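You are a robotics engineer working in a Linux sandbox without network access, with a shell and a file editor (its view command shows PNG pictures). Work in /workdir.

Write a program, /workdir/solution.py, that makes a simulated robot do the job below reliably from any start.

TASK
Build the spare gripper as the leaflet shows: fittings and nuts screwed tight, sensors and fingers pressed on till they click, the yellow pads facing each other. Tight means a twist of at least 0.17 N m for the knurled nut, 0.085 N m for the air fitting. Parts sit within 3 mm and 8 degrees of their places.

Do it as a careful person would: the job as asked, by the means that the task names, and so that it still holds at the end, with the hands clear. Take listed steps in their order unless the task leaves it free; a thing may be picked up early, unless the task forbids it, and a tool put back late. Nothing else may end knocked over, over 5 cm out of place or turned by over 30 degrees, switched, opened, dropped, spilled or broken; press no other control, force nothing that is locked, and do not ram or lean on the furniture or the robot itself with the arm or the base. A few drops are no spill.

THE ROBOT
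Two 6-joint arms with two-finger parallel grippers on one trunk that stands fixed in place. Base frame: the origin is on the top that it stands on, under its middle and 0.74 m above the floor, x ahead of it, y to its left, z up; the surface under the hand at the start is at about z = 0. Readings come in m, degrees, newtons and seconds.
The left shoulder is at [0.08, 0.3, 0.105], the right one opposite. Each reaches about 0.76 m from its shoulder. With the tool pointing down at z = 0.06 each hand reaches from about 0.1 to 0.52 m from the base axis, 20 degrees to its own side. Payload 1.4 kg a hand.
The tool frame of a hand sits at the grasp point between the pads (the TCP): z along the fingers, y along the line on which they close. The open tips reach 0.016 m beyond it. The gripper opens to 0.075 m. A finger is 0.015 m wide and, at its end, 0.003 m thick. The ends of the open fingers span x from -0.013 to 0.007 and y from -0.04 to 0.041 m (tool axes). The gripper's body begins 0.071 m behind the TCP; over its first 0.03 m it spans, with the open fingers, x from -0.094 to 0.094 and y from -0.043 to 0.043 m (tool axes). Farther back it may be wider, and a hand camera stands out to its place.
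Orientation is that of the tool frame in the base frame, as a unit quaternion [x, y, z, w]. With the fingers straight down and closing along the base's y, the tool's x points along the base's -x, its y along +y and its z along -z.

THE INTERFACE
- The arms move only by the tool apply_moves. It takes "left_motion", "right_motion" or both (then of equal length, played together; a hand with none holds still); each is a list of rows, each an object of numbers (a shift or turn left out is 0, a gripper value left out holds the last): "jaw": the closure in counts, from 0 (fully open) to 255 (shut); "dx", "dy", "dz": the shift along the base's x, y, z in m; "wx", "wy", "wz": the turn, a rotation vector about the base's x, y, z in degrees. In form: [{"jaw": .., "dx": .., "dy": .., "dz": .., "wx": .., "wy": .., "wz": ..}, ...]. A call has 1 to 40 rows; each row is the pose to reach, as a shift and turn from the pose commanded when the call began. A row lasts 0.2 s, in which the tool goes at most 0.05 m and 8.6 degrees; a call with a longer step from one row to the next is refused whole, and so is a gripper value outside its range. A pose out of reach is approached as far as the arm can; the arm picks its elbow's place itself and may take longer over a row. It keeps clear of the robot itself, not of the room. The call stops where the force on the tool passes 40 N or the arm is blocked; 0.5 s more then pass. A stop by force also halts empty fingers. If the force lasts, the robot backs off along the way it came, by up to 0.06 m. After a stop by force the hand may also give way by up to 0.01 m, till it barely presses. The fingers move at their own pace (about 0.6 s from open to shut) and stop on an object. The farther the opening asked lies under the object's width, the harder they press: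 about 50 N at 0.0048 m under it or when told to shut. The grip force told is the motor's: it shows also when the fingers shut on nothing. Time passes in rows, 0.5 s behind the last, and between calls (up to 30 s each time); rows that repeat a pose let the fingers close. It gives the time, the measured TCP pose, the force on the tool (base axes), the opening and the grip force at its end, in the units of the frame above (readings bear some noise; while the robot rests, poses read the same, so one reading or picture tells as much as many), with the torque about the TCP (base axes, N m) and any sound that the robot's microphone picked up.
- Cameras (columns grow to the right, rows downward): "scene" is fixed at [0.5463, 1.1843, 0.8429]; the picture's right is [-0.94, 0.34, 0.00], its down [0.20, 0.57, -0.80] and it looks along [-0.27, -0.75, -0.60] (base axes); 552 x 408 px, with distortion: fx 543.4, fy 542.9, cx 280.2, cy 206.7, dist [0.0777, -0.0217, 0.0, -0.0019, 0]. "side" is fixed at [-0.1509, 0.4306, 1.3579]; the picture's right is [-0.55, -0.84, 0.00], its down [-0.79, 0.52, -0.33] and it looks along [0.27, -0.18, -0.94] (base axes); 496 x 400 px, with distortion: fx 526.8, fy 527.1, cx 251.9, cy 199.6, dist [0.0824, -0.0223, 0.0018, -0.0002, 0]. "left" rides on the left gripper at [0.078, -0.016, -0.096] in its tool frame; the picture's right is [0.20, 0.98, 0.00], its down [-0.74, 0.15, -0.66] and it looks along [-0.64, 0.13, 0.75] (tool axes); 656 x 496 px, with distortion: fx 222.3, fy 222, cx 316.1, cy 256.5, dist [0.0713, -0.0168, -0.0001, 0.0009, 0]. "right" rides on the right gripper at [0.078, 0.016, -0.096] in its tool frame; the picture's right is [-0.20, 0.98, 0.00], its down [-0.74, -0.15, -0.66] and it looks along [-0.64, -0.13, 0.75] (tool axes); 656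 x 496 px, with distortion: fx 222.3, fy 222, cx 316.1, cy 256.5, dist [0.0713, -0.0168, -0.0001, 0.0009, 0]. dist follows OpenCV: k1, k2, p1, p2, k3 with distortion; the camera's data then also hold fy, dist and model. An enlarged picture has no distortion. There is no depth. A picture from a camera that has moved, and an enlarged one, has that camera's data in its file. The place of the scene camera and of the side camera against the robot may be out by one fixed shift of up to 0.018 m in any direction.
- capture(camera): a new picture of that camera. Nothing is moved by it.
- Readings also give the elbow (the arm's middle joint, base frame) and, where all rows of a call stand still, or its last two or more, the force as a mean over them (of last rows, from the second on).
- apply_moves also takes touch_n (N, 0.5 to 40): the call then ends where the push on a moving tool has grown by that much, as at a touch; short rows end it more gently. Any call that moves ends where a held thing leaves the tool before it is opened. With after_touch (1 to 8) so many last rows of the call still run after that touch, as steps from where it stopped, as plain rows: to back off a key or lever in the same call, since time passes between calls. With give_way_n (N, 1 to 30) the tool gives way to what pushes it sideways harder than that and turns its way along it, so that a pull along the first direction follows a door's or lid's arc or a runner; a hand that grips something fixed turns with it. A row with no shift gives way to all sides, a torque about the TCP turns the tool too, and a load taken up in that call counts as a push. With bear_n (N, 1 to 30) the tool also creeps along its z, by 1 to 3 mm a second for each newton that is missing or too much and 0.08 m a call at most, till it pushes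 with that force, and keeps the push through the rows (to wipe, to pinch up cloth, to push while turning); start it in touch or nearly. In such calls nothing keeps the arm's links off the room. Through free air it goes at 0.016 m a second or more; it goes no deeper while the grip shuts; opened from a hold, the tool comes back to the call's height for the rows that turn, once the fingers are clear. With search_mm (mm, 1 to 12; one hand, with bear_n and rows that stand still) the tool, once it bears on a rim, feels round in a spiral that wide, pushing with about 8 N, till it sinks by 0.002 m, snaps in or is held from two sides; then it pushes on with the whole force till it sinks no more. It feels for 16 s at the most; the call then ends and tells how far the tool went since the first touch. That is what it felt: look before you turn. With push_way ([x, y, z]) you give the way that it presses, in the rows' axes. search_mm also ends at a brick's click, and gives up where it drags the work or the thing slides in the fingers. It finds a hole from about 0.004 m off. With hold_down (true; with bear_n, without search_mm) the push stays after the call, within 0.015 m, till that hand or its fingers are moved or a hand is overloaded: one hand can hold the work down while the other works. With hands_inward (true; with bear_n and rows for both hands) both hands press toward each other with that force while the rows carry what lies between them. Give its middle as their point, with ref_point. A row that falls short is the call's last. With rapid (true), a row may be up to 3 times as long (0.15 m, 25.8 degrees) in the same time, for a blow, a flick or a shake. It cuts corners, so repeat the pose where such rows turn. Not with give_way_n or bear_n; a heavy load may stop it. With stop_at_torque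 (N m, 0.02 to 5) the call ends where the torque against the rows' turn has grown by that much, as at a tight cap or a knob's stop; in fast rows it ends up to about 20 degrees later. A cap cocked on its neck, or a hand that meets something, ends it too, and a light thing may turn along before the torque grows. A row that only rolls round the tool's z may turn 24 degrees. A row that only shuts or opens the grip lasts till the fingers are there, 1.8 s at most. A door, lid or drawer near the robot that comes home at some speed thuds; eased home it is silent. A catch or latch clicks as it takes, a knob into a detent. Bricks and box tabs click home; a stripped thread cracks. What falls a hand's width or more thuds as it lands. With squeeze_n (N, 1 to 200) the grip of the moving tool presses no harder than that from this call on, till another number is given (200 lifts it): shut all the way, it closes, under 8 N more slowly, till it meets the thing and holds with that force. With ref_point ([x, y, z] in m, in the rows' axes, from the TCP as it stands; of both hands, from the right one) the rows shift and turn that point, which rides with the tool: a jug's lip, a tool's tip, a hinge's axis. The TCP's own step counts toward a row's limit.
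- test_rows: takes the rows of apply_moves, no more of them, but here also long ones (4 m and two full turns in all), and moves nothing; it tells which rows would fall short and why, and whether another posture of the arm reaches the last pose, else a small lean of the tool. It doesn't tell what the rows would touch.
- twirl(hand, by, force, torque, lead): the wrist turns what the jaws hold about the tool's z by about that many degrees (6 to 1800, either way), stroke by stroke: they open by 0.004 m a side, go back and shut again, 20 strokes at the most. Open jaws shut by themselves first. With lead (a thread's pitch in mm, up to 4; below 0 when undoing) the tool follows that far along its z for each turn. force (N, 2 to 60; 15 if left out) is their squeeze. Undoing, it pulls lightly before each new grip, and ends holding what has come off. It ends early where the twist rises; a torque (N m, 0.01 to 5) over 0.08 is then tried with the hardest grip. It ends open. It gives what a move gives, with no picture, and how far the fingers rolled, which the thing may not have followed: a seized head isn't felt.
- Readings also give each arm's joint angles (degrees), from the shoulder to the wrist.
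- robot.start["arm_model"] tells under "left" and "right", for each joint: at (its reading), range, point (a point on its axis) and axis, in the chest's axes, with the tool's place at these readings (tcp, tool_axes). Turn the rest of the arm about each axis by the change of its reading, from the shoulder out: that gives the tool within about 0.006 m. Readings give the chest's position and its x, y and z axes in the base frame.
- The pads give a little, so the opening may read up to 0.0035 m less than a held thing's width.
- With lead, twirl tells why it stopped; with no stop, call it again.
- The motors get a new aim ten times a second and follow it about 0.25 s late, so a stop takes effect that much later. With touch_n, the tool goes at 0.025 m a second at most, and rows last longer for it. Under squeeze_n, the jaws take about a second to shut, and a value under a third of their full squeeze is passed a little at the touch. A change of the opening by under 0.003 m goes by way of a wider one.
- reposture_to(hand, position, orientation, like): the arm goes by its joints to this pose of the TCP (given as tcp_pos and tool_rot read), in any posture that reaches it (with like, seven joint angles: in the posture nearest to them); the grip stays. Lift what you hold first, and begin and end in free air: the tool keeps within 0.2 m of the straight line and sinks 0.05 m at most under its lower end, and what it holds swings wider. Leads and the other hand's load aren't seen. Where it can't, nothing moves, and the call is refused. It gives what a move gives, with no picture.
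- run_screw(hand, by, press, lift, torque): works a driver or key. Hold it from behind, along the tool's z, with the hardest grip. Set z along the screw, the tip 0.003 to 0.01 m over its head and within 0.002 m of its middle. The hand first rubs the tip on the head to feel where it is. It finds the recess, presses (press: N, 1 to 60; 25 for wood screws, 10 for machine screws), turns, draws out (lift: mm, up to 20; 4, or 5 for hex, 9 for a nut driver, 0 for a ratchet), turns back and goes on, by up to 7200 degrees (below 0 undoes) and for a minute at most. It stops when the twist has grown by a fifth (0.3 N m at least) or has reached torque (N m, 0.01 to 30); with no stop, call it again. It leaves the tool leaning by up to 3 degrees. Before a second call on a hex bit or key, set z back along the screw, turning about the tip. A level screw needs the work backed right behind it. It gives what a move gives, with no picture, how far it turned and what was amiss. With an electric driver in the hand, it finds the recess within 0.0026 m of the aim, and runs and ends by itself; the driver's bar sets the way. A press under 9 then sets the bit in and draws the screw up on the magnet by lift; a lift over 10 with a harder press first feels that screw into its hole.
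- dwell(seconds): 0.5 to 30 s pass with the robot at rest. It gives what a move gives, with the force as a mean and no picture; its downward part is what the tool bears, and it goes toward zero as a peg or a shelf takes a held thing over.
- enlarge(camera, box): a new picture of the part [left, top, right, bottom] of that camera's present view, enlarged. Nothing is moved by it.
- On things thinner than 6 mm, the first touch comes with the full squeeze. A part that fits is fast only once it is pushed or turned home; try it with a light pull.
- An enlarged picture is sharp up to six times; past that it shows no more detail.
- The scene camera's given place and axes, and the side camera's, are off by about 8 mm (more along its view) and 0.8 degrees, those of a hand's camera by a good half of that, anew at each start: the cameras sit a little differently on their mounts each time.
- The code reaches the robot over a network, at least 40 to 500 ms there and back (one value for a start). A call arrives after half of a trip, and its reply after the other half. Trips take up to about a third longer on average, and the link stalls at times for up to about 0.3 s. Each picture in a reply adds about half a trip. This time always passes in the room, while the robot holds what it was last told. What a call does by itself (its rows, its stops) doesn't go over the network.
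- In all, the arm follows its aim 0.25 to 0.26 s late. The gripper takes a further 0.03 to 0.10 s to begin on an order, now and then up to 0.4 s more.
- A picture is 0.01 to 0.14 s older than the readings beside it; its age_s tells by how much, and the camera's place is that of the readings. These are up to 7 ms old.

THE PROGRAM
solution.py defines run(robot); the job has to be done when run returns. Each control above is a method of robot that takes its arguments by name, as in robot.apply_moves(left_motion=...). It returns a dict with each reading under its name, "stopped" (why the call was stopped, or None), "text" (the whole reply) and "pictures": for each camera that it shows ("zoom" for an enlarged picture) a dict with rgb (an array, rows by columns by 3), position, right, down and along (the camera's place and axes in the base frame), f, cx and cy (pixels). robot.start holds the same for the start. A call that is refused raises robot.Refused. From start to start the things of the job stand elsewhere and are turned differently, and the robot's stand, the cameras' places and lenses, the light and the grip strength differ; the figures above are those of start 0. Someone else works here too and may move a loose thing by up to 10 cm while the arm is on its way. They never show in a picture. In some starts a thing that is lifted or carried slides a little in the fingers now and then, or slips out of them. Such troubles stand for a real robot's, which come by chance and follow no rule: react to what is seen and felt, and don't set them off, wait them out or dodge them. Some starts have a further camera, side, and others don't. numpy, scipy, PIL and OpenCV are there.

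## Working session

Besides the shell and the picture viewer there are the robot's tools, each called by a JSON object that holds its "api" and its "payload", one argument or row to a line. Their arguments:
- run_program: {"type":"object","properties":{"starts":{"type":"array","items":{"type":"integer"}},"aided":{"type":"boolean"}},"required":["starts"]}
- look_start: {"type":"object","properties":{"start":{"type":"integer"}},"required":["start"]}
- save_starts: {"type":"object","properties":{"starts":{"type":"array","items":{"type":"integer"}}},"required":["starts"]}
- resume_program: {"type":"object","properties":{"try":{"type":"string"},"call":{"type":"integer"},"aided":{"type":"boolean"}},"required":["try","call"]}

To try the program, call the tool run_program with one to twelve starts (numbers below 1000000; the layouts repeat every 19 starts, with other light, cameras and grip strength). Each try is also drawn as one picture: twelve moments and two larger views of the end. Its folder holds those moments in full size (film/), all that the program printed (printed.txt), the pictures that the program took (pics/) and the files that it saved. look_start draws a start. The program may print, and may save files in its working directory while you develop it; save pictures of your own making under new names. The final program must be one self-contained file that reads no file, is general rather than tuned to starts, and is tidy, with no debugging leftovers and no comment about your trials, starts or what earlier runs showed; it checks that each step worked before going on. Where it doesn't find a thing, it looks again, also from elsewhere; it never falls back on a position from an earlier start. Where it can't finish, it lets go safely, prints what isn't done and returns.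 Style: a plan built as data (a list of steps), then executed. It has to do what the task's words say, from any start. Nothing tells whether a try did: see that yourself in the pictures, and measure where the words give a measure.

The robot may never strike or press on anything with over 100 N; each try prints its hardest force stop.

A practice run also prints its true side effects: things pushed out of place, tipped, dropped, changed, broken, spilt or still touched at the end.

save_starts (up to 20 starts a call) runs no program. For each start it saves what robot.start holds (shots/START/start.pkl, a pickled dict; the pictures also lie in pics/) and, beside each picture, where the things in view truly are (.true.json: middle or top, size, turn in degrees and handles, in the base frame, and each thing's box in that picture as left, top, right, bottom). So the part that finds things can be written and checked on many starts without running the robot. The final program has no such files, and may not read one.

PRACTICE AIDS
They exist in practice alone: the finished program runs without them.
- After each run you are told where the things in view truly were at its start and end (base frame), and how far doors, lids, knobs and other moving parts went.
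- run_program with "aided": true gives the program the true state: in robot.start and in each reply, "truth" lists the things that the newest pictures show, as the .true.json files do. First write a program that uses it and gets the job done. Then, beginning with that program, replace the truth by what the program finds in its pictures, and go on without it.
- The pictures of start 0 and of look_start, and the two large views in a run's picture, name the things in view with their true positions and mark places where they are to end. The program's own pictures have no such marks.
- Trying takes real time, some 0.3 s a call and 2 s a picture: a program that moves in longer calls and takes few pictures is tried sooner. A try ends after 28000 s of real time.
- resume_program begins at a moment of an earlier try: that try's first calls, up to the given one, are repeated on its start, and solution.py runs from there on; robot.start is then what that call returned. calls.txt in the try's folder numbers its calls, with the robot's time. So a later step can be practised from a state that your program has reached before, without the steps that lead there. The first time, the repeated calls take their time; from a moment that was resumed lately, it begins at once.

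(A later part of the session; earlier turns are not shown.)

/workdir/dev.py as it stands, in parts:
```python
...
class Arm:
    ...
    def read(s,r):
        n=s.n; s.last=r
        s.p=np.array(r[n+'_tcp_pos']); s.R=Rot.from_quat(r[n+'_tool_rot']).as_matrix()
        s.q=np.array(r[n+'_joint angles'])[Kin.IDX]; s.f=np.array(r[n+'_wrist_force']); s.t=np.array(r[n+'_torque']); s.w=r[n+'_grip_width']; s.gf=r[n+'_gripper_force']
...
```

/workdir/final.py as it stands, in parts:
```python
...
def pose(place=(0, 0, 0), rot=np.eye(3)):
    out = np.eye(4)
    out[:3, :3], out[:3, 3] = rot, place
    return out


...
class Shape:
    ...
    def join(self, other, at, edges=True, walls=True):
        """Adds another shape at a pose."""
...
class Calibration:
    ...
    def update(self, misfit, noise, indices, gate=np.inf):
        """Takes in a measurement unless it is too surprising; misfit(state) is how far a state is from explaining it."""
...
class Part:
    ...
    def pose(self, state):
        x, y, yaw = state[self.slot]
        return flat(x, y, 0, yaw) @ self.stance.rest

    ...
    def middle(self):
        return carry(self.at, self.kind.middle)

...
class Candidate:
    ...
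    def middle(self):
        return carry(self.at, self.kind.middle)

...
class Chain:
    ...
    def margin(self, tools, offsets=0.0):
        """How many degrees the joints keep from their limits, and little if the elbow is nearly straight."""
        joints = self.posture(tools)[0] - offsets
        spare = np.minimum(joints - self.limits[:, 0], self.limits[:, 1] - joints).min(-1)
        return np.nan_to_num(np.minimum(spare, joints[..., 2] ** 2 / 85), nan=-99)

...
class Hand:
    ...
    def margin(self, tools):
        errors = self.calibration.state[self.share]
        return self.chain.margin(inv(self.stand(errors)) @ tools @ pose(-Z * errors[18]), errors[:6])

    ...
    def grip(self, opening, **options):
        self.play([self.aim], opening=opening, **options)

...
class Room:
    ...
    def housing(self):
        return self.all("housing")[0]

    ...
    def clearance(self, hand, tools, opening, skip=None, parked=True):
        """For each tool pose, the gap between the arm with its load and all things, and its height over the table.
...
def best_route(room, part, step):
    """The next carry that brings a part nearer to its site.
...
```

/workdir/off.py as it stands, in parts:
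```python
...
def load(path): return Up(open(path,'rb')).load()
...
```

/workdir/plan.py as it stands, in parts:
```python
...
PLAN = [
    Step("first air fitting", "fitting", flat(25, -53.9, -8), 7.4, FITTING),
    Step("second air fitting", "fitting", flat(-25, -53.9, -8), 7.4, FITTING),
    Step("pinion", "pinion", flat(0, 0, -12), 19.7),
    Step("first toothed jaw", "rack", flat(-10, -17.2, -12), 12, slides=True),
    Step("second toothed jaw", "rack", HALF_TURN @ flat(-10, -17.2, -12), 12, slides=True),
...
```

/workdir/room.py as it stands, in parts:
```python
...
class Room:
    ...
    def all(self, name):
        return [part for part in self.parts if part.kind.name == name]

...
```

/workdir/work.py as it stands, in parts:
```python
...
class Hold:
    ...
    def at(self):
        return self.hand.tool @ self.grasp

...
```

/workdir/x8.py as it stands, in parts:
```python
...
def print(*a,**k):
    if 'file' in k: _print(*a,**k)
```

```bash
cd /workdir && cat sight.py && cat t100.py t101.py t102.py t97.py
```

```text
from shapes import *

# Log colour against the table's (green, red over green, blue over green), and the spread of each.
PAINTS = {"table": ((-0.03, 0, 0), (0.13, 0.035, 0.035)), "shade": ((-0.3, 0, 0), (0.3, 0.035, 0.035)),
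          "grey": ((-0.1, 0.13, -0.12), (0.45, 0.04, 0.04)), "slate": ((-0.85, 0.12, -0.08), (0.3, 0.04, 0.04)),
          "mirror": ((-0.3, 0.03, -0.04), (0.5, 0.08, 0.07)), "black": ((-2.8, 0.1, -0.07), (0.7, 0.2, 0.2)),
          "orange": ((-0.55, 1.02, -1.7), (0.4, 0.12, 0.5)), "yellow": ((0.1, 0.24, -2.3), (0.45, 0.08, 0.7)),
          "brass": ((-0.65, 0.37, -1.2), (0.65, 0.09, 0.42)), "blue": ((0, -0.27, 0.3), (0.35, 0.1, 0.08)),
          "coal": ((-1.5, 0.08, -0.06), (0.35, 0.07, 0.07))}
COATS = {"bare": ("table", "shade"), "grey": ("grey", "slate"), "slate": ("slate", "coal"),
         "black": ("black", "coal", "slate"), **{name: (name,) for name in ("orange", "yellow", "brass", "blue")}}


def chroma(rgb):
    tones = np.log(cv2.GaussianBlur(rgb.astype(np.float32), (0, 0), 1.0) + 4)
    return tones - tones[..., 1:2] * np.float32((1, 0, 1))


def pixel_grid(view, step):
    return np.mgrid[step // 2:view.rgb.shape[0]:step, step // 2:view.rgb.shape[1]:step][::-1].reshape(2, -1).T


def silhouette(view, shape, at, canvas=None, values=None):
    """Draws the solids of a shape, the nearest last, each with its paint's value. Steel mirrors but on its top."""
    canvas = np.zeros(view.rgb.shape[:2], np.uint8) if canvas is None else canvas
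    solids = [(carry(at, corners), coat) for corners, _, coat in shape.solids]
    for corners, coat in sorted(solids, key=lambda solid: -np.linalg.norm(solid[0].mean(0) - view.pose[:3, 3])):
        if ((corners - view.pose[:3, 3]) @ view.pose[:3, 2]).min() > 5:
            pixels = (view.project(corners) * 8).round().astype(np.int32)
            if values and coat == "steel":
                cv2.fillConvexPoly(canvas, cv2.convexHull(pixels), values["chrome"], shift=3)
                pixels = pixels[corners[:, 2] > corners[:, 2].max() - min(3.0, 0.5 * np.ptp(corners[:, 2]))]
            cv2.fillConvexPoly(canvas, cv2.convexHull(pixels), values[coat] if values else 1, shift=3)
    return canvas


def grown(mask, radius):
    size = 2 * int(max(radius, 1)) + 1
    return cv2.dilate(mask.astype(np.uint8), cv2.getStructuringElement(cv2.MORPH_ELLIPSE, (size, size))) > 0


def table_colour(views):
    """The commonest colour of the table in front of the robot, as one camera renders it."""
    tones = []
    for view in views:
        pixels = pixel_grid(view, 8)
        x, y, _ = view.hit(pixels).T
        tones.append(chroma(view.rgb)[tuple(pixels[(x > 60) & (x < 400) & (np.abs(y) < 400)].T[::-1])])
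    tones = np.vstack(tones)
    mode = np.median(tones, 0)
    for width in (0.15, 0.08, 0.05, 0.03, 0.03):
        mode = np.average(tones, 0, np.exp(-0.5 * (((tones - mode) / (width, 0.5, width)) ** 2).sum(1)))
    return mode


class Paints:
    """For each pixel of a view, how likely it shows each paint."""

    def __init__(self, view, table):
        red, green, blue = cv2.split((chroma(view.rgb) - table).astype(np.float32))
        self.free = ~grown(silhouette(view, *view.screens[0][:2]), 4) if view.screens else np.ones(red.shape, bool)
        weight = np.exp(-0.5 * (red ** 2 + blue ** 2) / 0.04 ** 2 - 0.5 * (green / 0.6) ** 2) * self.free
        smooth = lambda image: cv2.blur(cv2.blur(image.astype(np.float32), (41, 41)), (41, 41))
        green = green - smooth(weight * green) / (smooth(weight) + 0.01)
        odds = {name: np.exp(-0.5 * sum(((tone - m) / s) ** 2 for tone, m, s in zip((green, red, blue), mean, spread)))
                / np.prod(spread) ** 0.8 for name, (mean, spread) in PAINTS.items()}
        total = sum(odds.values()) + 0.1
        self.shares = {coat: (255 * sum(odds[name] for name in names) / total).astype(np.uint8) for coat, names in COATS.items()}
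        glare = np.clip((view.rgb.min(2) - 205.0) * 8, 0, 255).astype(np.uint8)
        self.shares["steel"] = np.maximum(self.shares["grey"], glare)

    def share(self, coat, window=np.s_[:]):
        return self.shares[coat][window].astype(np.float32) / 255


def likeness(view, shape, at, screens=()):
    """How well a shape's paints fill its outline, with bare table around (0 to 1), and how much of it is in view."""
    corners, eye = carry(at, shape.corners()), view.pose[:3, 3]
    if ((corners - eye) @ view.pose[:3, 2]).min() < 30:
        return 0.0, 0.0
    coats = {coat: i + 1 for i, coat in enumerate(sorted({coat for _, _, coat in shape.solids} | {"chrome"}))}
    margin, pixels = int(np.clip(4 * view.scale(at[:3, 3]), 4, 18)), view.project(corners)
    low, high = pixels.min(0) - margin, pixels.max(0) + margin
    (left, top), (right, bottom) = np.clip([low, high + 1], 0, view.rgb.shape[1::-1]).astype(int)
    if min(right - left, bottom - top) < margin:
        return 0.0, 0.0
    window = np.s_[top:bottom, left:right]
    labels, free = silhouette(view, shape, at, values=coats)[window], view.paints.free[window]
    rim = grown(labels, margin) & ~grown(labels, margin / 2)
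    for other, where, _ in screens:
        outside = ~grown(silhouette(view, other, where)[window], 2)
        rim &= outside
        if other.hides(carry(inv(where), eye), carry(inv(where), corners)).any():
            free = free & outside
    owns = {coat: (labels == label) & free for coat, label in coats.items() if coat != "chrome"}
    fills = [(view.paints.share(coat, window)[own].mean(), own.sum() ** 0.7) for coat, own in owns.items() if own.any()]
    if not fills:
        return 0.0, 0.0
    shares, weights = np.array(fills).T
    around = (view.paints.share("bare", window)[rim & free].sum() + 10) / ((rim & free).sum() + 20)
    seen = free[labels > 0].mean() * min(labels.size / np.prod(high - low), 1)
    return np.exp(np.average(np.log(shares + 0.03), weights=weights)) * (0.25 + 0.75 * around), seen


def overlay(views, coats, others, grid, size, levels):
    """For some levels, maps of some paints outside the other parts: their mean share in the views, and the share they agree on.

    grid takes a map's cells to x and y.
    """
    totals = np.zeros((len(levels), size[1], size[0], 3), np.float32)
    columns, rows = (np.arange(count, dtype=np.float32) for count in size)
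    for view in views:
        known = np.zeros(view.rgb.shape[:2], np.uint8)
        for part in others:
            silhouette(view, part.shape, part.at, known)
        free = (view.paints.free & ~grown(known, 2)).astype(np.float32)
        share = cv2.blur(sum(map(view.paints.share, coats)), (2, 2))
        key = cv2.merge([share * free, np.log(share + 0.02) * free, free])
        camera = np.c_[np.r_[np.diag(view.focal), [[0, 0]]], np.r_[view.centre, 1]] @ inv(view.pose)[:3]
        for total, level in zip(totals, levels):
            warp = np.c_[camera[:, :2], camera[:, 3] + camera[:, 2] * level] @ grid
            depth = np.add.outer(rows * np.float32(warp[2, 1]), columns * np.float32(warp[2, 0])) + np.float32(warp[2, 2])
            weight = np.where((depth > 60) & (depth < 520), 250 / depth.clip(60), 0)
            total += cv2.warpPerspective(key, warp, size, flags=cv2.INTER_LINEAR | cv2.WARP_INVERSE_MAP) * weight[..., None]
    shares, logs, weights = np.moveaxis(totals, -1, 0)
    return [dict(zip(levels, maps)) for maps in ((shares + 0.03) / (weights + 0.2), np.exp((logs - 0.2) / (weights + 0.2)))]


class Stance:
    """One way in which a kind of part rests on the table, with probe points in and around its main paints."""

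    def __init__(self, shape, coats, rest, period):
        self.shape, self.coats, self.rest, self.period = shape, coats, rest, period
        self.upright = rest[2, 2] > 0.9
        corners = carry(rest, np.vstack([points for points, _, paint in shape.solids if paint in coats]))
        self.size = np.ptp(corners, axis=0)[:2].max()
        self.step = max(2.0, self.size / 28)
        self.yaws = np.arange(0, period, 6.0 if self.size > 100 else 10.0 if self.size > 50 else 15.0) if period else Z[:1]
        low, high, margin = corners.min(0), corners.max(0), max(1.5 * self.step, 3.5)
        cloud = np.random.default_rng(0).uniform(low - 2 * margin, high + 2 * margin, (20000, 3))
        cloud[:, 2] = high[2] - 0.8 - 5 * np.floor((high[2] - cloud[:, 2]) / 5)
        local = carry(inv(rest), cloud)
        inner = cloud[(shape.distance(local, coats) < -0.5) & (shape.distance(local + 10 * rest[2, :3]) > 0)]
        levels, counts = np.unique(inner[:, 2], return_counts=True)
        self.levels, count = levels[np.argsort(-counts)[:3]], 15 if self.size > 100 else 8 if self.size > 30 else 4
        around = cloud[np.abs(shape.distance(local) - 1.5 * margin) < 0.5 * margin]
        sector = np.argmax((around - (low + high) / 2) / (high - low + 3 * margin) @ np.array([X, Y, -X, -Y]).T, 1)
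        self.probes = [points[np.isin(points[:, 2], self.levels)][:count * (4 if points is inner else 1)]
                       for points in [inner] + [around[sector == k] for k in range(4)]]

    def sweep(self, views, area, others, most):
        """Likely spots in an area (x, x, y, y) by paint alone: for each its score and a few poses."""
        border = int(np.linalg.norm(np.vstack(self.probes)[:, :2], axis=1).max() / self.step) + 1
        width, height = (int((area[i + 1] - area[i]) / self.step) + 1 for i in (0, 2))
        grid = np.array([[self.step, 0, area[0] - border * self.step], [0, self.step, area[2] - border * self.step], [0, 0, 1]])
        mean, agreed = overlay(views, self.coats, others, grid, (width + 2 * border, height + 2 * border), self.levels)

        def paint(maps, probes, yaw):
            cells = (probes @ turn(Z * yaw).T / self.step).round().astype(int) + border
            return sum(maps[z][y:y + height, x:x + width] for (x, y, _), z in zip(cells, probes[:, 2])) / len(probes)

        scores = np.zeros((len(self.yaws), height, width), np.float32)
        for score, yaw in zip(scores, self.yaws):
            sides = [paint(agreed, probes, yaw) for probes in self.probes[1:]]
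            score += paint(mean, self.probes[0], yaw) - 0.15 * sum(sides) - 0.4 * np.max(sides, 0)
        spots, near = [], int((0.5 * self.size + 5) / self.step)
        while len(spots) < most and scores.max() > 0.2:
            _, y, x = np.unravel_index(scores.argmax(), scores.shape)
            top, left = max(y - near, 0), max(x - near, 0)
            local, poses = scores[:, top:y + near, left:x + near], []
            spots.append((local.max(), poses))
            while len(poses) < 6 and local.max() > 0.7 * spots[-1][0]:
                j, y, x = np.unravel_index(local.argmax(), local.shape)
                poses.append(flat(area[0] + (left + x) * self.step, area[2] + (top + y) * self.step, 0, self.yaws[j]) @ self.rest)
                local[np.abs(wrap(self.yaws - self.yaws[j])) < 25] = 0
            local[:] = 0
        return spots


class Sighting:
    """A shape fitted in a view, starting from a pose; worth (0 to 1) tells how convincing it is."""

    def __init__(self, view, shape, start, spread, reach, screens=()):
        self.view, self.shape, self.screens = view, shape, screens
        self.at, self.match, certainty = fit(view, shape, start, spread, reach, view.screens + list(screens))
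        self.noise = np.linalg.inv(certainty - 0.999 * np.diag(1 / np.asarray(spread, float) ** 2))
        self.relative = inv(view.pose) @ self.at

    @cached_property
    def likeness(self):
        return likeness(self.view, self.shape, self.view.pose @ self.relative, self.screens)

    @property
    def seen(self):
        return self.likeness[1]

    @property
    def worth(self):
        return (self.match * self.likeness[0]) ** 0.5

    @property
    def proof(self):
        """The stricter measure for a close view: edges on every side and of every direction, and bare table around."""
        view, at = self.view, self.view.pose @ self.relative
        scale = view.scale(at[:3, 3])
        width = max(1.5, 0.4 * scale)
        edges = Edges(view, self.shape, at, 3 * width, view.screens + list(self.screens), 2.0 if scale > 3 else 1.0)
        if len(edges.points) < 10:
            return 0.0
        support, weakest = edges.support(at, width), []
        for vectors, period in ((edges.normals, 180), (edges.pixels - edges.pixels.mean(0), 360)):
            bearings = np.degrees(np.arctan2(vectors[:, 1], vectors[:, 0]))
            sectors = np.abs(wrap(bearings - np.arange(12)[:, None] * period / 12, period)) < period / 6
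            weakest.append(((sectors @ support + 1) / (sectors.sum(1) + 2)).min())
        own = silhouette(view, self.shape, at)
        rim = grown(own, 6 * scale) & ~grown(own, 2 * scale) & view.paints.free
        for other, where, _ in self.screens:
            rim &= ~grown(silhouette(view, other, where), 2 * scale)
        bare = (view.paints.share("bare")[rim].sum() + 10) / (rim.sum() + 20)
        return (support.mean() ** 2 * np.prod(weakest) * bare ** 2 * self.likeness[0]) ** (1 / 7)


def seek(view, shape, guess, spread, span, screens=(), spins=(0,), by="worth"):
    """The best sighting of a shape within span mm of a guess."""
    starts = [at for spin in spins
              for at in likely_places(view, shape, guess @ flat(0, 0, 0, spin), span, view.screens + list(screens))]
    return max((Sighting(view, shape, at, spread, span / 8 + 1, screens) for at in starts), key=attrgetter(by))
from off import *
import time
B=load('runs/036_start315/ck_0.pk')[1]; room=B.room
for k in KINDS.values(): print(k.name,[s.period for s in k.stances],end='; ')
print()
B.set_down=lambda hold,at,stance: print('   ->',carry(at,hold.part.kind.middle).round(),(hold.part.kind.stances+[stance]).index(stance),'slant',np.degrees(np.arccos(-hold.tool_for(at)[2,2])).round())
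rng=np.random.default_rng(0)
for name in ('pinion','nut','rack','fitting','finger','cover','dowel','sensor'):
    part=room.all(name)[0]; kind=part.kind; old=(part.at,part.stance)
    for st in kind.stances[1:]+[kind.fallen(turn(180*X)),kind.fallen(turn(140*X))]:
        at=flat(190,-250,0,rng.uniform(0,360))@st.rest; part.put(at,st)
        r=min(pinch_routes(room,part),key=attrgetter('cost'))
        if np.isinf(r.cost): print(name,'no pinch'); continue
        hand=r.hand; hand.read=hand.reading(pose(Z*30)@part.at@r.grasp)
        hold=Hold.__new__(Hold); hold.hand,hold.part,hold.grip,hold.grasp=hand,part,r.grip,inv(r.grasp); hand.hold=hold; room.parts.remove(part)
        t=time.process_time(); print(name,'tilt',np.degrees(np.arccos(st.rest[2,2].clip(-1,1))).round(),end='')
        try: B.put_aside(hold)
        except Trouble as e: print('  ',e)
        hand.hold=None; room.parts.append(part)
    part.put(*old)
print(time.process_time()-t)
from rp import *
B=load('runs/048_start366/ck_s.pk')[1]; room=B.room; R=room.hands[1]
part=min(room.all('dowel'),key=lambda p:p.middle[1]); hol=room.all('holder')[0]; print(part.middle,part.worth)
ims=[]
for n,span,w in ((406,14,26),(412,5,26),(412,14,26),(468,12,75)):
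    v=view_of('047_start366',n,R,w); screens=neighbours(part.kind,part.at,room.parts); items=[(hol.shape,hol.at,(255,0,0)),(part.shape,part.at,(255,255,0))]
    for at,col in zip(likely_places(v,part.shape,part.at,span,v.screens+screens,4),((0,255,0),(0,0,255),(0,255,255),(255,0,255))):
        s=Sighting(v,part.shape,at,RESTING,span/8+1,screens); print(n,gap(s.at,part.at)[:3].round(1),'match %.2f worth %.2f proof %.2f like %.2f'%(s.match,s.worth,s.proof,s.likeness[0]),len(Edges(v,part.shape,s.at,2,v.screens+screens).points)); items.append((part.shape,s.at,col))
    ims.append(drawn(v,items[:4],640))
cv2.imwrite('v/a.png',np.vstack([np.hstack(ims[:2]),np.hstack(ims[2:])]))
from rp import *
B=load('runs/048_start366/ck_s.pk')[1]; room=B.room; R=room.hands[1]
part=min(room.all('dowel'),key=lambda p:p.middle[1])
for n in (406,412):
    v=view_of('047_start366',n,R,26); print(n,v.tool[:3,3],R.chain.polar(v.tool),R.margin(v.tool[None]),R.chain.posture(v.tool)[0])
    R.read=R.reading(v.tool)
    r=best_route(room,part,PLAN[6]); t=eased(room,part,r); print(r.cost,r.hand.side,t[:3,3],R.chain.polar(t),R.margin(t[None]),R.chain.polar(R.lifted(t,28)),room.clearance(R,t[None],26,part))
print(R.chain.limits)
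import sys,time,os
from off import *
n=0
for d in sorted(glob.glob('runs/036_start*')+glob.glob('runs/034_start*'))[int(sys.argv[1])::2]:
    for i in (0,2,3,5,7,8,10,12):
        p=f'{d}/ck_{i}.pk'
        if not os.path.exists(p): continue
        B=load(p)[1]; room=B.room
        if not room.all('housing'): continue
        for part in room.all(PLAN[i].kind):
            r=best_route(room,part,PLAN[i]); w=way_out(room,part); n+=1
            if r.goal is None or w.any() or np.isinf(r.cost):
                m=grasp_costs(room,GRIPS[part.kind.name],part.at,10,GRIPS[part.kind.name].opening,part).min()
                print(d[5:],i,part.kind.name,part.middle.round(),'cost %.0f main %.0f'%(r.cost,m),r.grip.point,r.goal is None,w,flush=True)
print(n)
```

```bash
cd /workdir && export OMP_NUM_THREADS=1 && cat rp.py | head -40 && python t102.py && ls runs/047_start366 && head -5 runs/047_start366/calls.txt && ls runs/047_start366/pics | awk -F_ '$1>=400 && $1<=425' | grep png | tr '\n' ' '; sed -n 400,425p runs/047_start366/calls.txt | cut -c1-200
```

```text
# views from a final run's pictures, with a survey checkpoint's calibration
from off import *
import json,off
def view_of(run,n,hand,width=75):
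    d=json.load(open(f'runs/{run}/pics/{n:03d}_zoom.json')); d['rgb']=cv2.imread(f'runs/{run}/pics/{n:03d}_zoom.png')[...,::-1].copy()
    v=View(d); v.corrector=hand.corrector(v.pose@inv(hand.seat)); v.hand,v.width=hand,width; return hand.place(v)
def drawn(v,items,w=480):
    im=v.rgb[...,::-1].copy()
    for shape,at,col in items:
        for p in Edges(v,shape,at,2,v.screens).pixels: cv2.circle(im,tuple(int(x) for x in p),1,col,-1)
    return cv2.resize(im,(w,w*3//4),interpolation=cv2.INTER_AREA)
406 [ 489.21 -104.66   74.8 ] [ 21.36 490.55  74.8   -5.48  -0.02 -35.61] [7.17] [ 21.36  56.49  18.2  -80.17  -0.02 -35.61]
39.88490270746945 right [ 490.89 -103.72   34.  ] [ 21.36 508.37  34.    -0.     0.   -35.96] [3.5] [ 21.36 499.6   62.    -3.     0.   -35.96] (array([3.11]), array([18.39]))
412 [ 500.41 -101.09   36.03] [ 20.97 509.72  36.03  -2.18  -0.09 -40.02] [4.] [ 20.97  70.5     nan    nan  -0.09 -40.02]
39.88490270746945 right [ 490.89 -103.72   34.  ] [ 21.36 508.37  34.    -0.     0.   -35.96] [3.5] [ 21.36 499.6   62.    -3.     0.   -35.96] (array([3.11]), array([18.39]))
[[-125.    125.  ]
 [ -87.99  118.01]
 [ -11.77  161.23]
 [-254.22  -78.22]
 [ -87.91   88.09]
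 [-117.99  118.01]]
calls.txt
film
film.png
pics
printed.txt
solution.py
1 1.8 s apply_moves
2 2.9 s apply_moves
3 3.5 s enlarge
4 5.6 s apply_moves
5 6.0 s enlarge
402_zoom.png 406_zoom.png 412_zoom.png 423_zoom.png 425_zoom.png 400 679.1 s apply_moves
401 679.5 s enlarge
402 683.9 s apply_moves
403 688.8 s apply_moves
404 689.2 s enlarge
405 691.5 s apply_moves
406 691.9 s enlarge
407 696.7 s apply_moves
408 697.0 s enlarge
409 699.0 s apply_moves
410 699.4 s enlarge
411 704.0 s apply_moves
412 704.4 s enlarge
413 709.9 s apply_moves
414 710.3 s enlarge
415 716.3 s apply_moves
416 716.8 s enlarge
417 723.2 s apply_moves
418 723.6 s enlarge
419 728.0 s apply_moves
420 732.1 s apply_moves
421 732.6 s enlarge
422 739.6 s apply_moves
423 740.0 s enlarge
424 742.3 s apply_moves
425 742.7 s enlarge
```

```bash
cd /workdir && export OMP_NUM_THREADS=1 && sed -n '/^class Part/,$p' kinds.py && python t101.py
```

```text
class Part:
    """One part. While it rests on the table, its place and turn are in the calibration."""

    def __init__(self, kind, calibration, worth=1.0):
        self.kind, self.calibration, self.worth = kind, calibration, worth
        self.slot, self.stance = calibration.add(3), None

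    @property
    def shape(self):
        return self.kind.shape

    @property
    def odd(self):
        return self.stance not in self.kind.stances

    def put(self, at, stance, spread=(40, 40, 20)):
        place = at @ inv(stance.rest)
        self.stance = stance
        self.calibration.reset(self.slot, (place[0, 3], place[1, 3], yaw_of(place)), spread)

    def pose(self, state):
        x, y, yaw = state[self.slot]
        return flat(x, y, 0, yaw) @ self.stance.rest

    @property
    def at(self):
        return self.pose(self.calibration.state)

    @property
    def middle(self):
        return carry(self.at, self.kind.middle)

    def learn(self, sighting, gate=30):
        """Takes a sighting of this part into the calibration; tells whether it fitted in."""
        view = sighting.view.hand.place(sighting.view)
        seen = view.pose @ sighting.relative
        relative = sighting.relative @ self.kind.spin(seen, self.at)
        ray, large = seen[:3, 3] - view.pose[:3, 3], self.stance.size > 100
        noise = 9 * sighting.noise + np.diag([0.6, 0.6, 0.45] + ([0.25, 0.25, 0.2] if large else [9, 9, 1])) ** 2
        noise[:3, :3] += np.outer(ray, ray) * (0.002 if large else 0.025) ** 2
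        fitted = self.calibration.update(
            lambda state: gap(view.corrector(state) @ view.hand.mount(state) @ relative, self.pose(state)),
            noise, np.r_[view.hand.share, self.slot], gate)
        view.hand.place(view)
        return fitted


def neighbours(kind, at, parts):
    """The other parts near a part at a pose, as screens that may hide something of it."""
    return [(part.shape, part.at, 0.5) for part in parts
            if 0 < np.linalg.norm(part.middle - carry(at, kind.middle)) < part.kind.reach + kind.reach + 30]


class Candidate:
    """A guess at a resting part, judged in every view that shows it."""

    def __init__(self, kind, stance, at, views, others):
        self.kind, self.stance, self.at, self.screens = kind, stance, at, neighbours(kind, at, others)
        self.sightings = []
        shown = [(view, *likeness(view, kind.shape, at, self.screens)) for view in views
                 if view.inside(view.project(self.middle), -40) and 0 < view.scale(self.middle) / view.focal[0] * 520 > 1]
        self.views = [view for view, _, seen in shown if seen > 0.3]
        self.worth = self.mean([(view, like, seen) for view, like, seen in shown if seen > 0.3])

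    @property
    def middle(self):
        return carry(self.at, self.kind.middle)

    def mean(self, scores):
        """The mean of the views' scores; a view counts by its size, and for less if it disagrees."""
        weights = [seen ** 2 * min(view.scale(self.middle), 2.0) * (0.5 + score) for view, score, seen in scores]
        return (np.dot(weights, [score for _, score, _ in scores]) + 0.06) / (sum(weights) + 0.2)

    def judge(self, slack=1.0):
        """Fits the edges in each view; slack widens the play that the cameras' poses are given."""
        tilt = slack * 0.5 if self.stance.upright else 4.0
        spread, self.sightings = (4 * slack, 4 * slack, 1.5 * slack, tilt, tilt, 10), []
        merit, step = lambda sighting: sighting.worth * sighting.seen, self.stance.step
        first = [seek(view, self.kind.shape, self.at, spread, 2 * step + 4, self.screens) for view in self.views]
        self.at = max(first, key=merit).at
        for own in first:
            shared = Sighting(own.view, self.kind.shape, self.at, spread, step, self.screens)
            near = np.abs(gap(own.at @ self.kind.spin(own.at, self.at), self.at)).max() < 7
            self.sightings.append(max(own, shared, key=merit) if near else shared)
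        self.sightings.sort(key=merit, reverse=True)
        self.worth = self.mean([(s.view, s.worth, s.seen) for s in self.sightings])
        return self

    def prove(self, view):
        """Judges the guess anew in one close view, more strictly if the part is to be lying."""
        sighting = seek(view, self.kind.shape, self.at, (4, 4, 2, 1, 1, 10), 12, self.screens, self.kind.spins(self.stance))
        self.at, self.sightings, self.worth = sighting.at, [sighting], sighting.proof + (0.15 if self.stance.upright else 0.07)
        return self

    def clashes(self, part):
        return part.kind is not REST and min(part.shape.distance(carry(inv(part.at), self.middle[None]))[0],
                                             self.kind.shape.distance(carry(inv(self.at), part.middle[None]))[0]) < 3


def spot(kind, stances, views, area, others, most, slack=1.0):
    """The likeliest candidates for a kind of part where none of the other parts is, the best first."""
    spots = []
    for stance in stances:
        vague = stance.size < 15 or stance.upright and stance.size < 100
        for score, poses in stance.sweep(views, area, others, 4 * kind.count + 12 * vague):
            guesses = sorted((Candidate(kind, stance, at, views, others) for at in poses), key=lambda c: -c.worth)
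            if guesses[0].worth > 0.2 and not any(map(guesses[0].clashes, others)):
                spots.append((score + guesses[0].worth, [c for c in guesses[:2] if c.views and c.worth > 0.8 * guesses[0].worth]))
    spots.sort(key=lambda pair: -pair[0])
    return sorted((c.judge(slack) for _, guesses in spots[:most] for c in guesses), key=lambda c: -c.worth)
[ 487.99 -102.96   14.  ] 0.6921080609715611
406 [0.8 0.1 0.2] match 0.50 worth 0.62 proof 0.60 like 0.79 133
406 [-4.1  2.1 -1.3] match 0.31 worth 0.41 proof 0.47 like 0.55 79
406 [ 1.6 -0.2  0.2] match 0.47 worth 0.55 proof 0.57 like 0.66 139
406 [-5.6 -8.1 -0.2] match 0.20 worth 0.07 proof 0.15 like 0.02 98
412 [ 2.9 -3.3 -4.4] match 0.47 worth 0.54 proof 0.62 like 0.62 127
412 [ 3.2 -3.5 -3.6] match 0.55 worth 0.55 proof 0.68 like 0.55 131
412 [ 2.9 -3.3 -4.5] match 0.47 worth 0.54 proof 0.61 like 0.63 127
412 [ 2.6 -3.2 -3.6] match 0.46 worth 0.53 proof 0.62 like 0.61 130
412 [ 3.2 -3.5 -3.6] match 0.55 worth 0.55 proof 0.68 like 0.55 131
412 [ 4.3 -4.1 -1.9] match 0.38 worth 0.37 proof 0.40 like 0.36 140
412 [-5.2  2.   1. ] match 0.29 worth 0.39 proof 0.44 like 0.52 102
412 [-5.5 -9.  -0. ] match 0.22 worth 0.07 proof 0.16 like 0.02 112
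468 [-2.8  3.9  0.7] match 0.61 worth 0.00 proof 0.00 like 0.00 159
468 [-3.2  5.3  0.1] match 0.45 worth 0.00 proof 0.00 like 0.00 157
468 [-0.8 -1.7 -1.5] match 0.37 worth 0.22 proof 0.28 like 0.12 205
468 [-1.2  0.1  2.3] match 0.42 worth 0.33 proof 0.32 like 0.25 206
```

View /workdir/v/a.png

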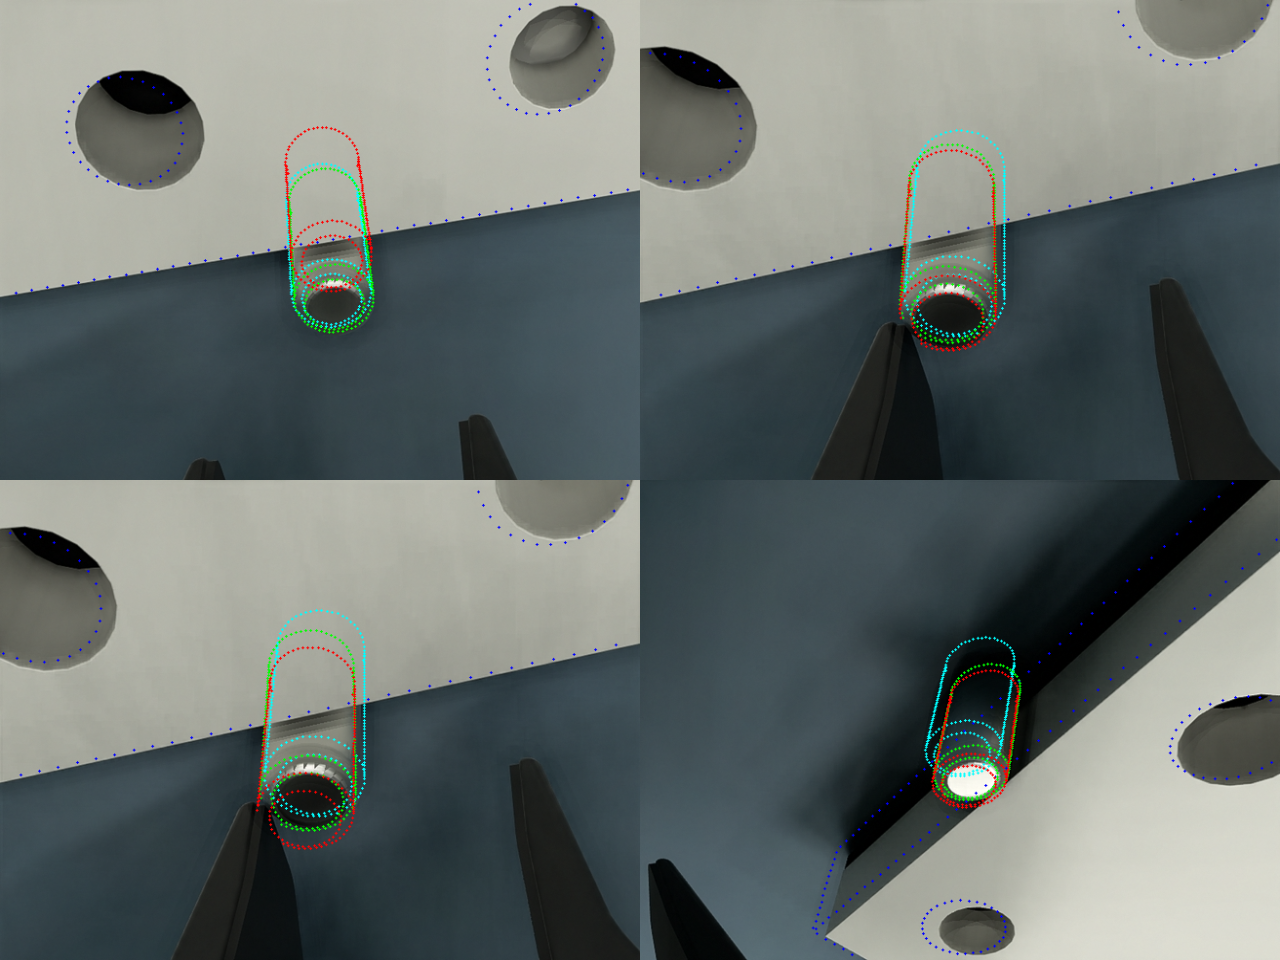

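```bash
cd /workdir && grep -h "at grasp" runs/03[4-9]*/log.txt runs/04*/log.txt 2>/dev/null | head -3; python - <<'E'
import glob,re,numpy as np
rows=[]
for f in glob.glob('runs/03[4-9]*/log.txt')+glob.glob('runs/04*/log.txt'):
    L=open(f).read().splitlines()
    for i,l in enumerate(L):
        if 'at grasp' in l:
            v=[float(x) for x in re.findall(r'-?\d+\.?\d*',l.split('at grasp')[1].split(']')[0])]
            if len(v)>=6: rows.append((np.hypot(v[0],v[1]),f[5:-8],v,'missed' in ' '.join(L[i+1:i+3])))
e=np.array([r[0] for r in rows]); print(len(e),np.percentile(e,[50,90,97,99,100]).round(1))
for r in sorted(rows,reverse=True)[:14]: print(round(r[0],1),r[1:])
print([ (round(r[0],1),r[1]) for r in rows if r[3]])
E
```

```text
[47 105s] at grasp [-0.13 -0.38 -0.22 -0.11 -0.12  0.06] true [-0.1  3. ] yaw -46.0 tilt 0
[143 254s] at grasp [ 0.02  0.34 -0.29  0.08  0.25 -0.94] true [-0.4  0.6] yaw 84.0 tilt 0
[169 313s] at grasp [-0.43  0.57  0.7   0.07  0.13  0.27] true [-1.3  1.2] yaw 163.0 tilt 90
527 [0.7 1.  1.1 1.7 4.3]
4.3 ('036_start309', [3.46, 2.59, 2.84, 0.38, -0.73, 0.09], False)
2.9 ('034_start213', [-0.34, 2.93, -1.95, 0.79, 0.07, -0.02], False)
2.9 ('039_start346', [0.89, -2.74, -2.75, -0.69, -0.13, 0.02], False)
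2.0 ('045_start350', [1.51, -1.35, -8.16, -0.91, -0.25, 0.14], False)
1.9 ('036_start310', [-1.64, 0.95, -0.05, -0.16, 0.23, 0.19], False)
1.8 ('034_start215', [-0.11, -1.76, -5.96, -0.48, -0.59, -0.81], False)
1.5 ('036_start310', [0.87, -1.2, 2.36, -0.13, -0.39, -0.03], False)
1.2 ('034_start213', [-1.17, 0.18, 0.45, -0.02, 0.03, 0.03], False)
1.2 ('046_start306', [0.91, 0.71, 0.34, -0.15, 0.17, 0.17], False)
1.1 ('034_start214', [0.48, -1.04, -0.87, -0.06, 0.08, -0.2], False)
1.1 ('046_start304', [0.1, 1.13, -0.14, 0.28, -0.21, -0.02], False)
1.1 ('046_start307', [-0.78, 0.82, -0.51, 0.03, -0.01, -0.4], False)
1.1 ('036_start313', [0.78, 0.82, 0.19, 0.09, 0.2, -0.06], False)
1.1 ('034_start212', [0.12, 1.12, -0.8, 0.15, -0.08, -0.07], False)
[]
```

```bash
cd /workdir && export OMP_NUM_THREADS=1 && mkdir -p old/ctx17 && cp *.py old/ctx17/ 2>/dev/null; cat > t103.py <<'E'
import sys,time,os,pickle
from off import *
out={}
for d in sorted(glob.glob('runs/036_start*')+glob.glob('runs/034_start*')+glob.glob('runs/048_start*'))[int(sys.argv[1])::2]:
    for i in (0,2,3,5,7,8,10,12):
        p=f'{d}/ck_{i}.pk'
        if not os.path.exists(p): p=f'{d}/ck_s.pk'
        if not os.path.exists(p): continue
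        B=load(p)[1]; room=B.room
        if not room.all('housing'): continue
        for part in room.all(PLAN[i].kind):
            r=best_route(room,part,PLAN[i]); t=part.at@r.grasp
            m=min(r.hand.margin(t[None])[0],r.hand.margin((pose(Z*10)@t)[None])[0])
            g=None if r.goal is None else (r.goal if r.stance else room.housing.at@pose(Z*PLAN[i].entry)@r.goal)@r.grasp
            out[d[5:],i,tuple(part.middle.round().astype(int).tolist())]=(part.kind.name,round(r.cost),r.hand.side,int(np.degrees(np.arccos(-t[2,2].clip(-1,1))).round()),round(float(m),1),None if g is None else round(float(r.hand.margin(g[None])[0]),1),round(float(room.clearance(r.hand,t[None],r.grip.opening,part)[0][0]),1),bool(r.stance))
pickle.dump(out,open(f'/tmp/r_{sys.argv[2]}_{sys.argv[1]}.pk','wb'))
E
(python t103.py 0 old & python t103.py 1 old; wait); python - <<'E'
import pickle
o={}
for i in (0,1): o.update(pickle.load(open(f'/tmp/r_old_{i}.pk','rb')))
print(len(o))
for k,v in sorted(o.items()):
    if v[4]<6 or (v[5] or 9)<5: print(k,v)
E
```

```text
275
('034_start211', 8, (308, -136, 9)) ('nut', 3, 'left', 0, 3.9, 19.4, 13.9, False)
('034_start212', 3, (466, 336, 18)) ('rack', 4, 'left', 0, 22.3, 4.2, 52.3, False)
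('034_start212', 12, (214, 327, 34)) ('finger', 8, 'left', 7, 31.1, 4.5, 11.5, False)
('034_start214', 0, (260, -120, 19)) ('fitting', 3, 'left', 0, 1.9, 11.3, 14.3, False)
('034_start214', 5, (489, -106, 14)) ('dowel', 40, 'right', 0, 2.4, 20.4, 1.8, True)
('034_start214', 10, (324, -112, 24)) ('sensor', 9, 'left', 0, 2.6, 20.5, 35.4, False)
('034_start215', 12, (173, -201, 34)) ('finger', 9, 'right', 7, 21.8, 4.7, 7.8, False)
('036_start304', 0, (526, -67, 19)) ('fitting', 35, 'right', 15, 3.6, 48.7, 22.1, True)
('036_start304', 5, (229, -190, 14)) ('dowel', 11, 'right', 7, 26.6, 3.2, 25.7, False)
('036_start306', 8, (307, -136, 9)) ('nut', 3, 'left', 0, 4.2, 19.5, 12.9, False)
('036_start307', 3, (467, 336, 18)) ('rack', 4, 'left', 0, 22.4, 3.5, 52.3, False)
('036_start307', 12, (214, 327, 34)) ('finger', 8, 'left', 7, 31.2, 3.9, 11.3, False)
('036_start309', 0, (259, -121, 19)) ('fitting', 3, 'left', 0, 2.2, 11.6, 14.3, False)
('036_start309', 5, (485, -106, 14)) ('dowel', 85, 'right', 0, 4.1, 32.2, -0.6, True)
('036_start309', 10, (323, -113, 24)) ('sensor', 9, 'left', 0, 3.4, 21.3, 34.4, False)
('036_start311', 12, (424, 557, 34)) ('finger', 31, 'left', 0, 4.7, 16.7, 81.0, True)
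('036_start313', 8, (498, -184, 9)) ('nut', 15, 'right', 7, 18.2, 2.3, 24.7, False)
('036_start314', 2, (233, -173, 13)) ('pinion', 10, 'left', 7, 1.8, 16.7, 23.1, False)
('036_start314', 10, (206, -215, 24)) ('sensor', 24, 'left', 15, 3.2, 12.9, 10.8, False)
('036_start314', 10, (479, -67, 24)) ('sensor', 23, 'left', 25, 3.5, 43.8, 11.8, False)
('036_start314', 12, (508, 438, 34)) ('finger', 13, 'left', 7, 1.5, 17.3, 30.3, False)
('036_start315', 5, (497, -32, 14)) ('dowel', 17, 'right', 15, 0.9, 29.0, 7.6, False)
('036_start315', 10, (117, -192, 24)) ('sensor', 19, 'right', 7, 20.9, 3.4, 12.6, False)
('048_start366', 0, (260, -121, 19)) ('fitting', 3, 'left', 0, 1.6, 11.4, 14.3, False)
('048_start366', 5, (488, -103, 14)) ('dowel', 45, 'right', 0, 1.5, 35.0, 0.1, True)
('048_start366', 10, (323, -113, 24)) ('sensor', 9, 'left', 0, 2.6, 20.6, 23.4, False)
('048_start368', 5, (426, -45, 14)) ('dowel', 9, 'left', 0, 2.5, 20.8, 8.2, False)
('048_start368', 12, (424, 557, 34)) ('finger', 28, 'left', 0, 5.4, 24.8, 56.7, True)
```

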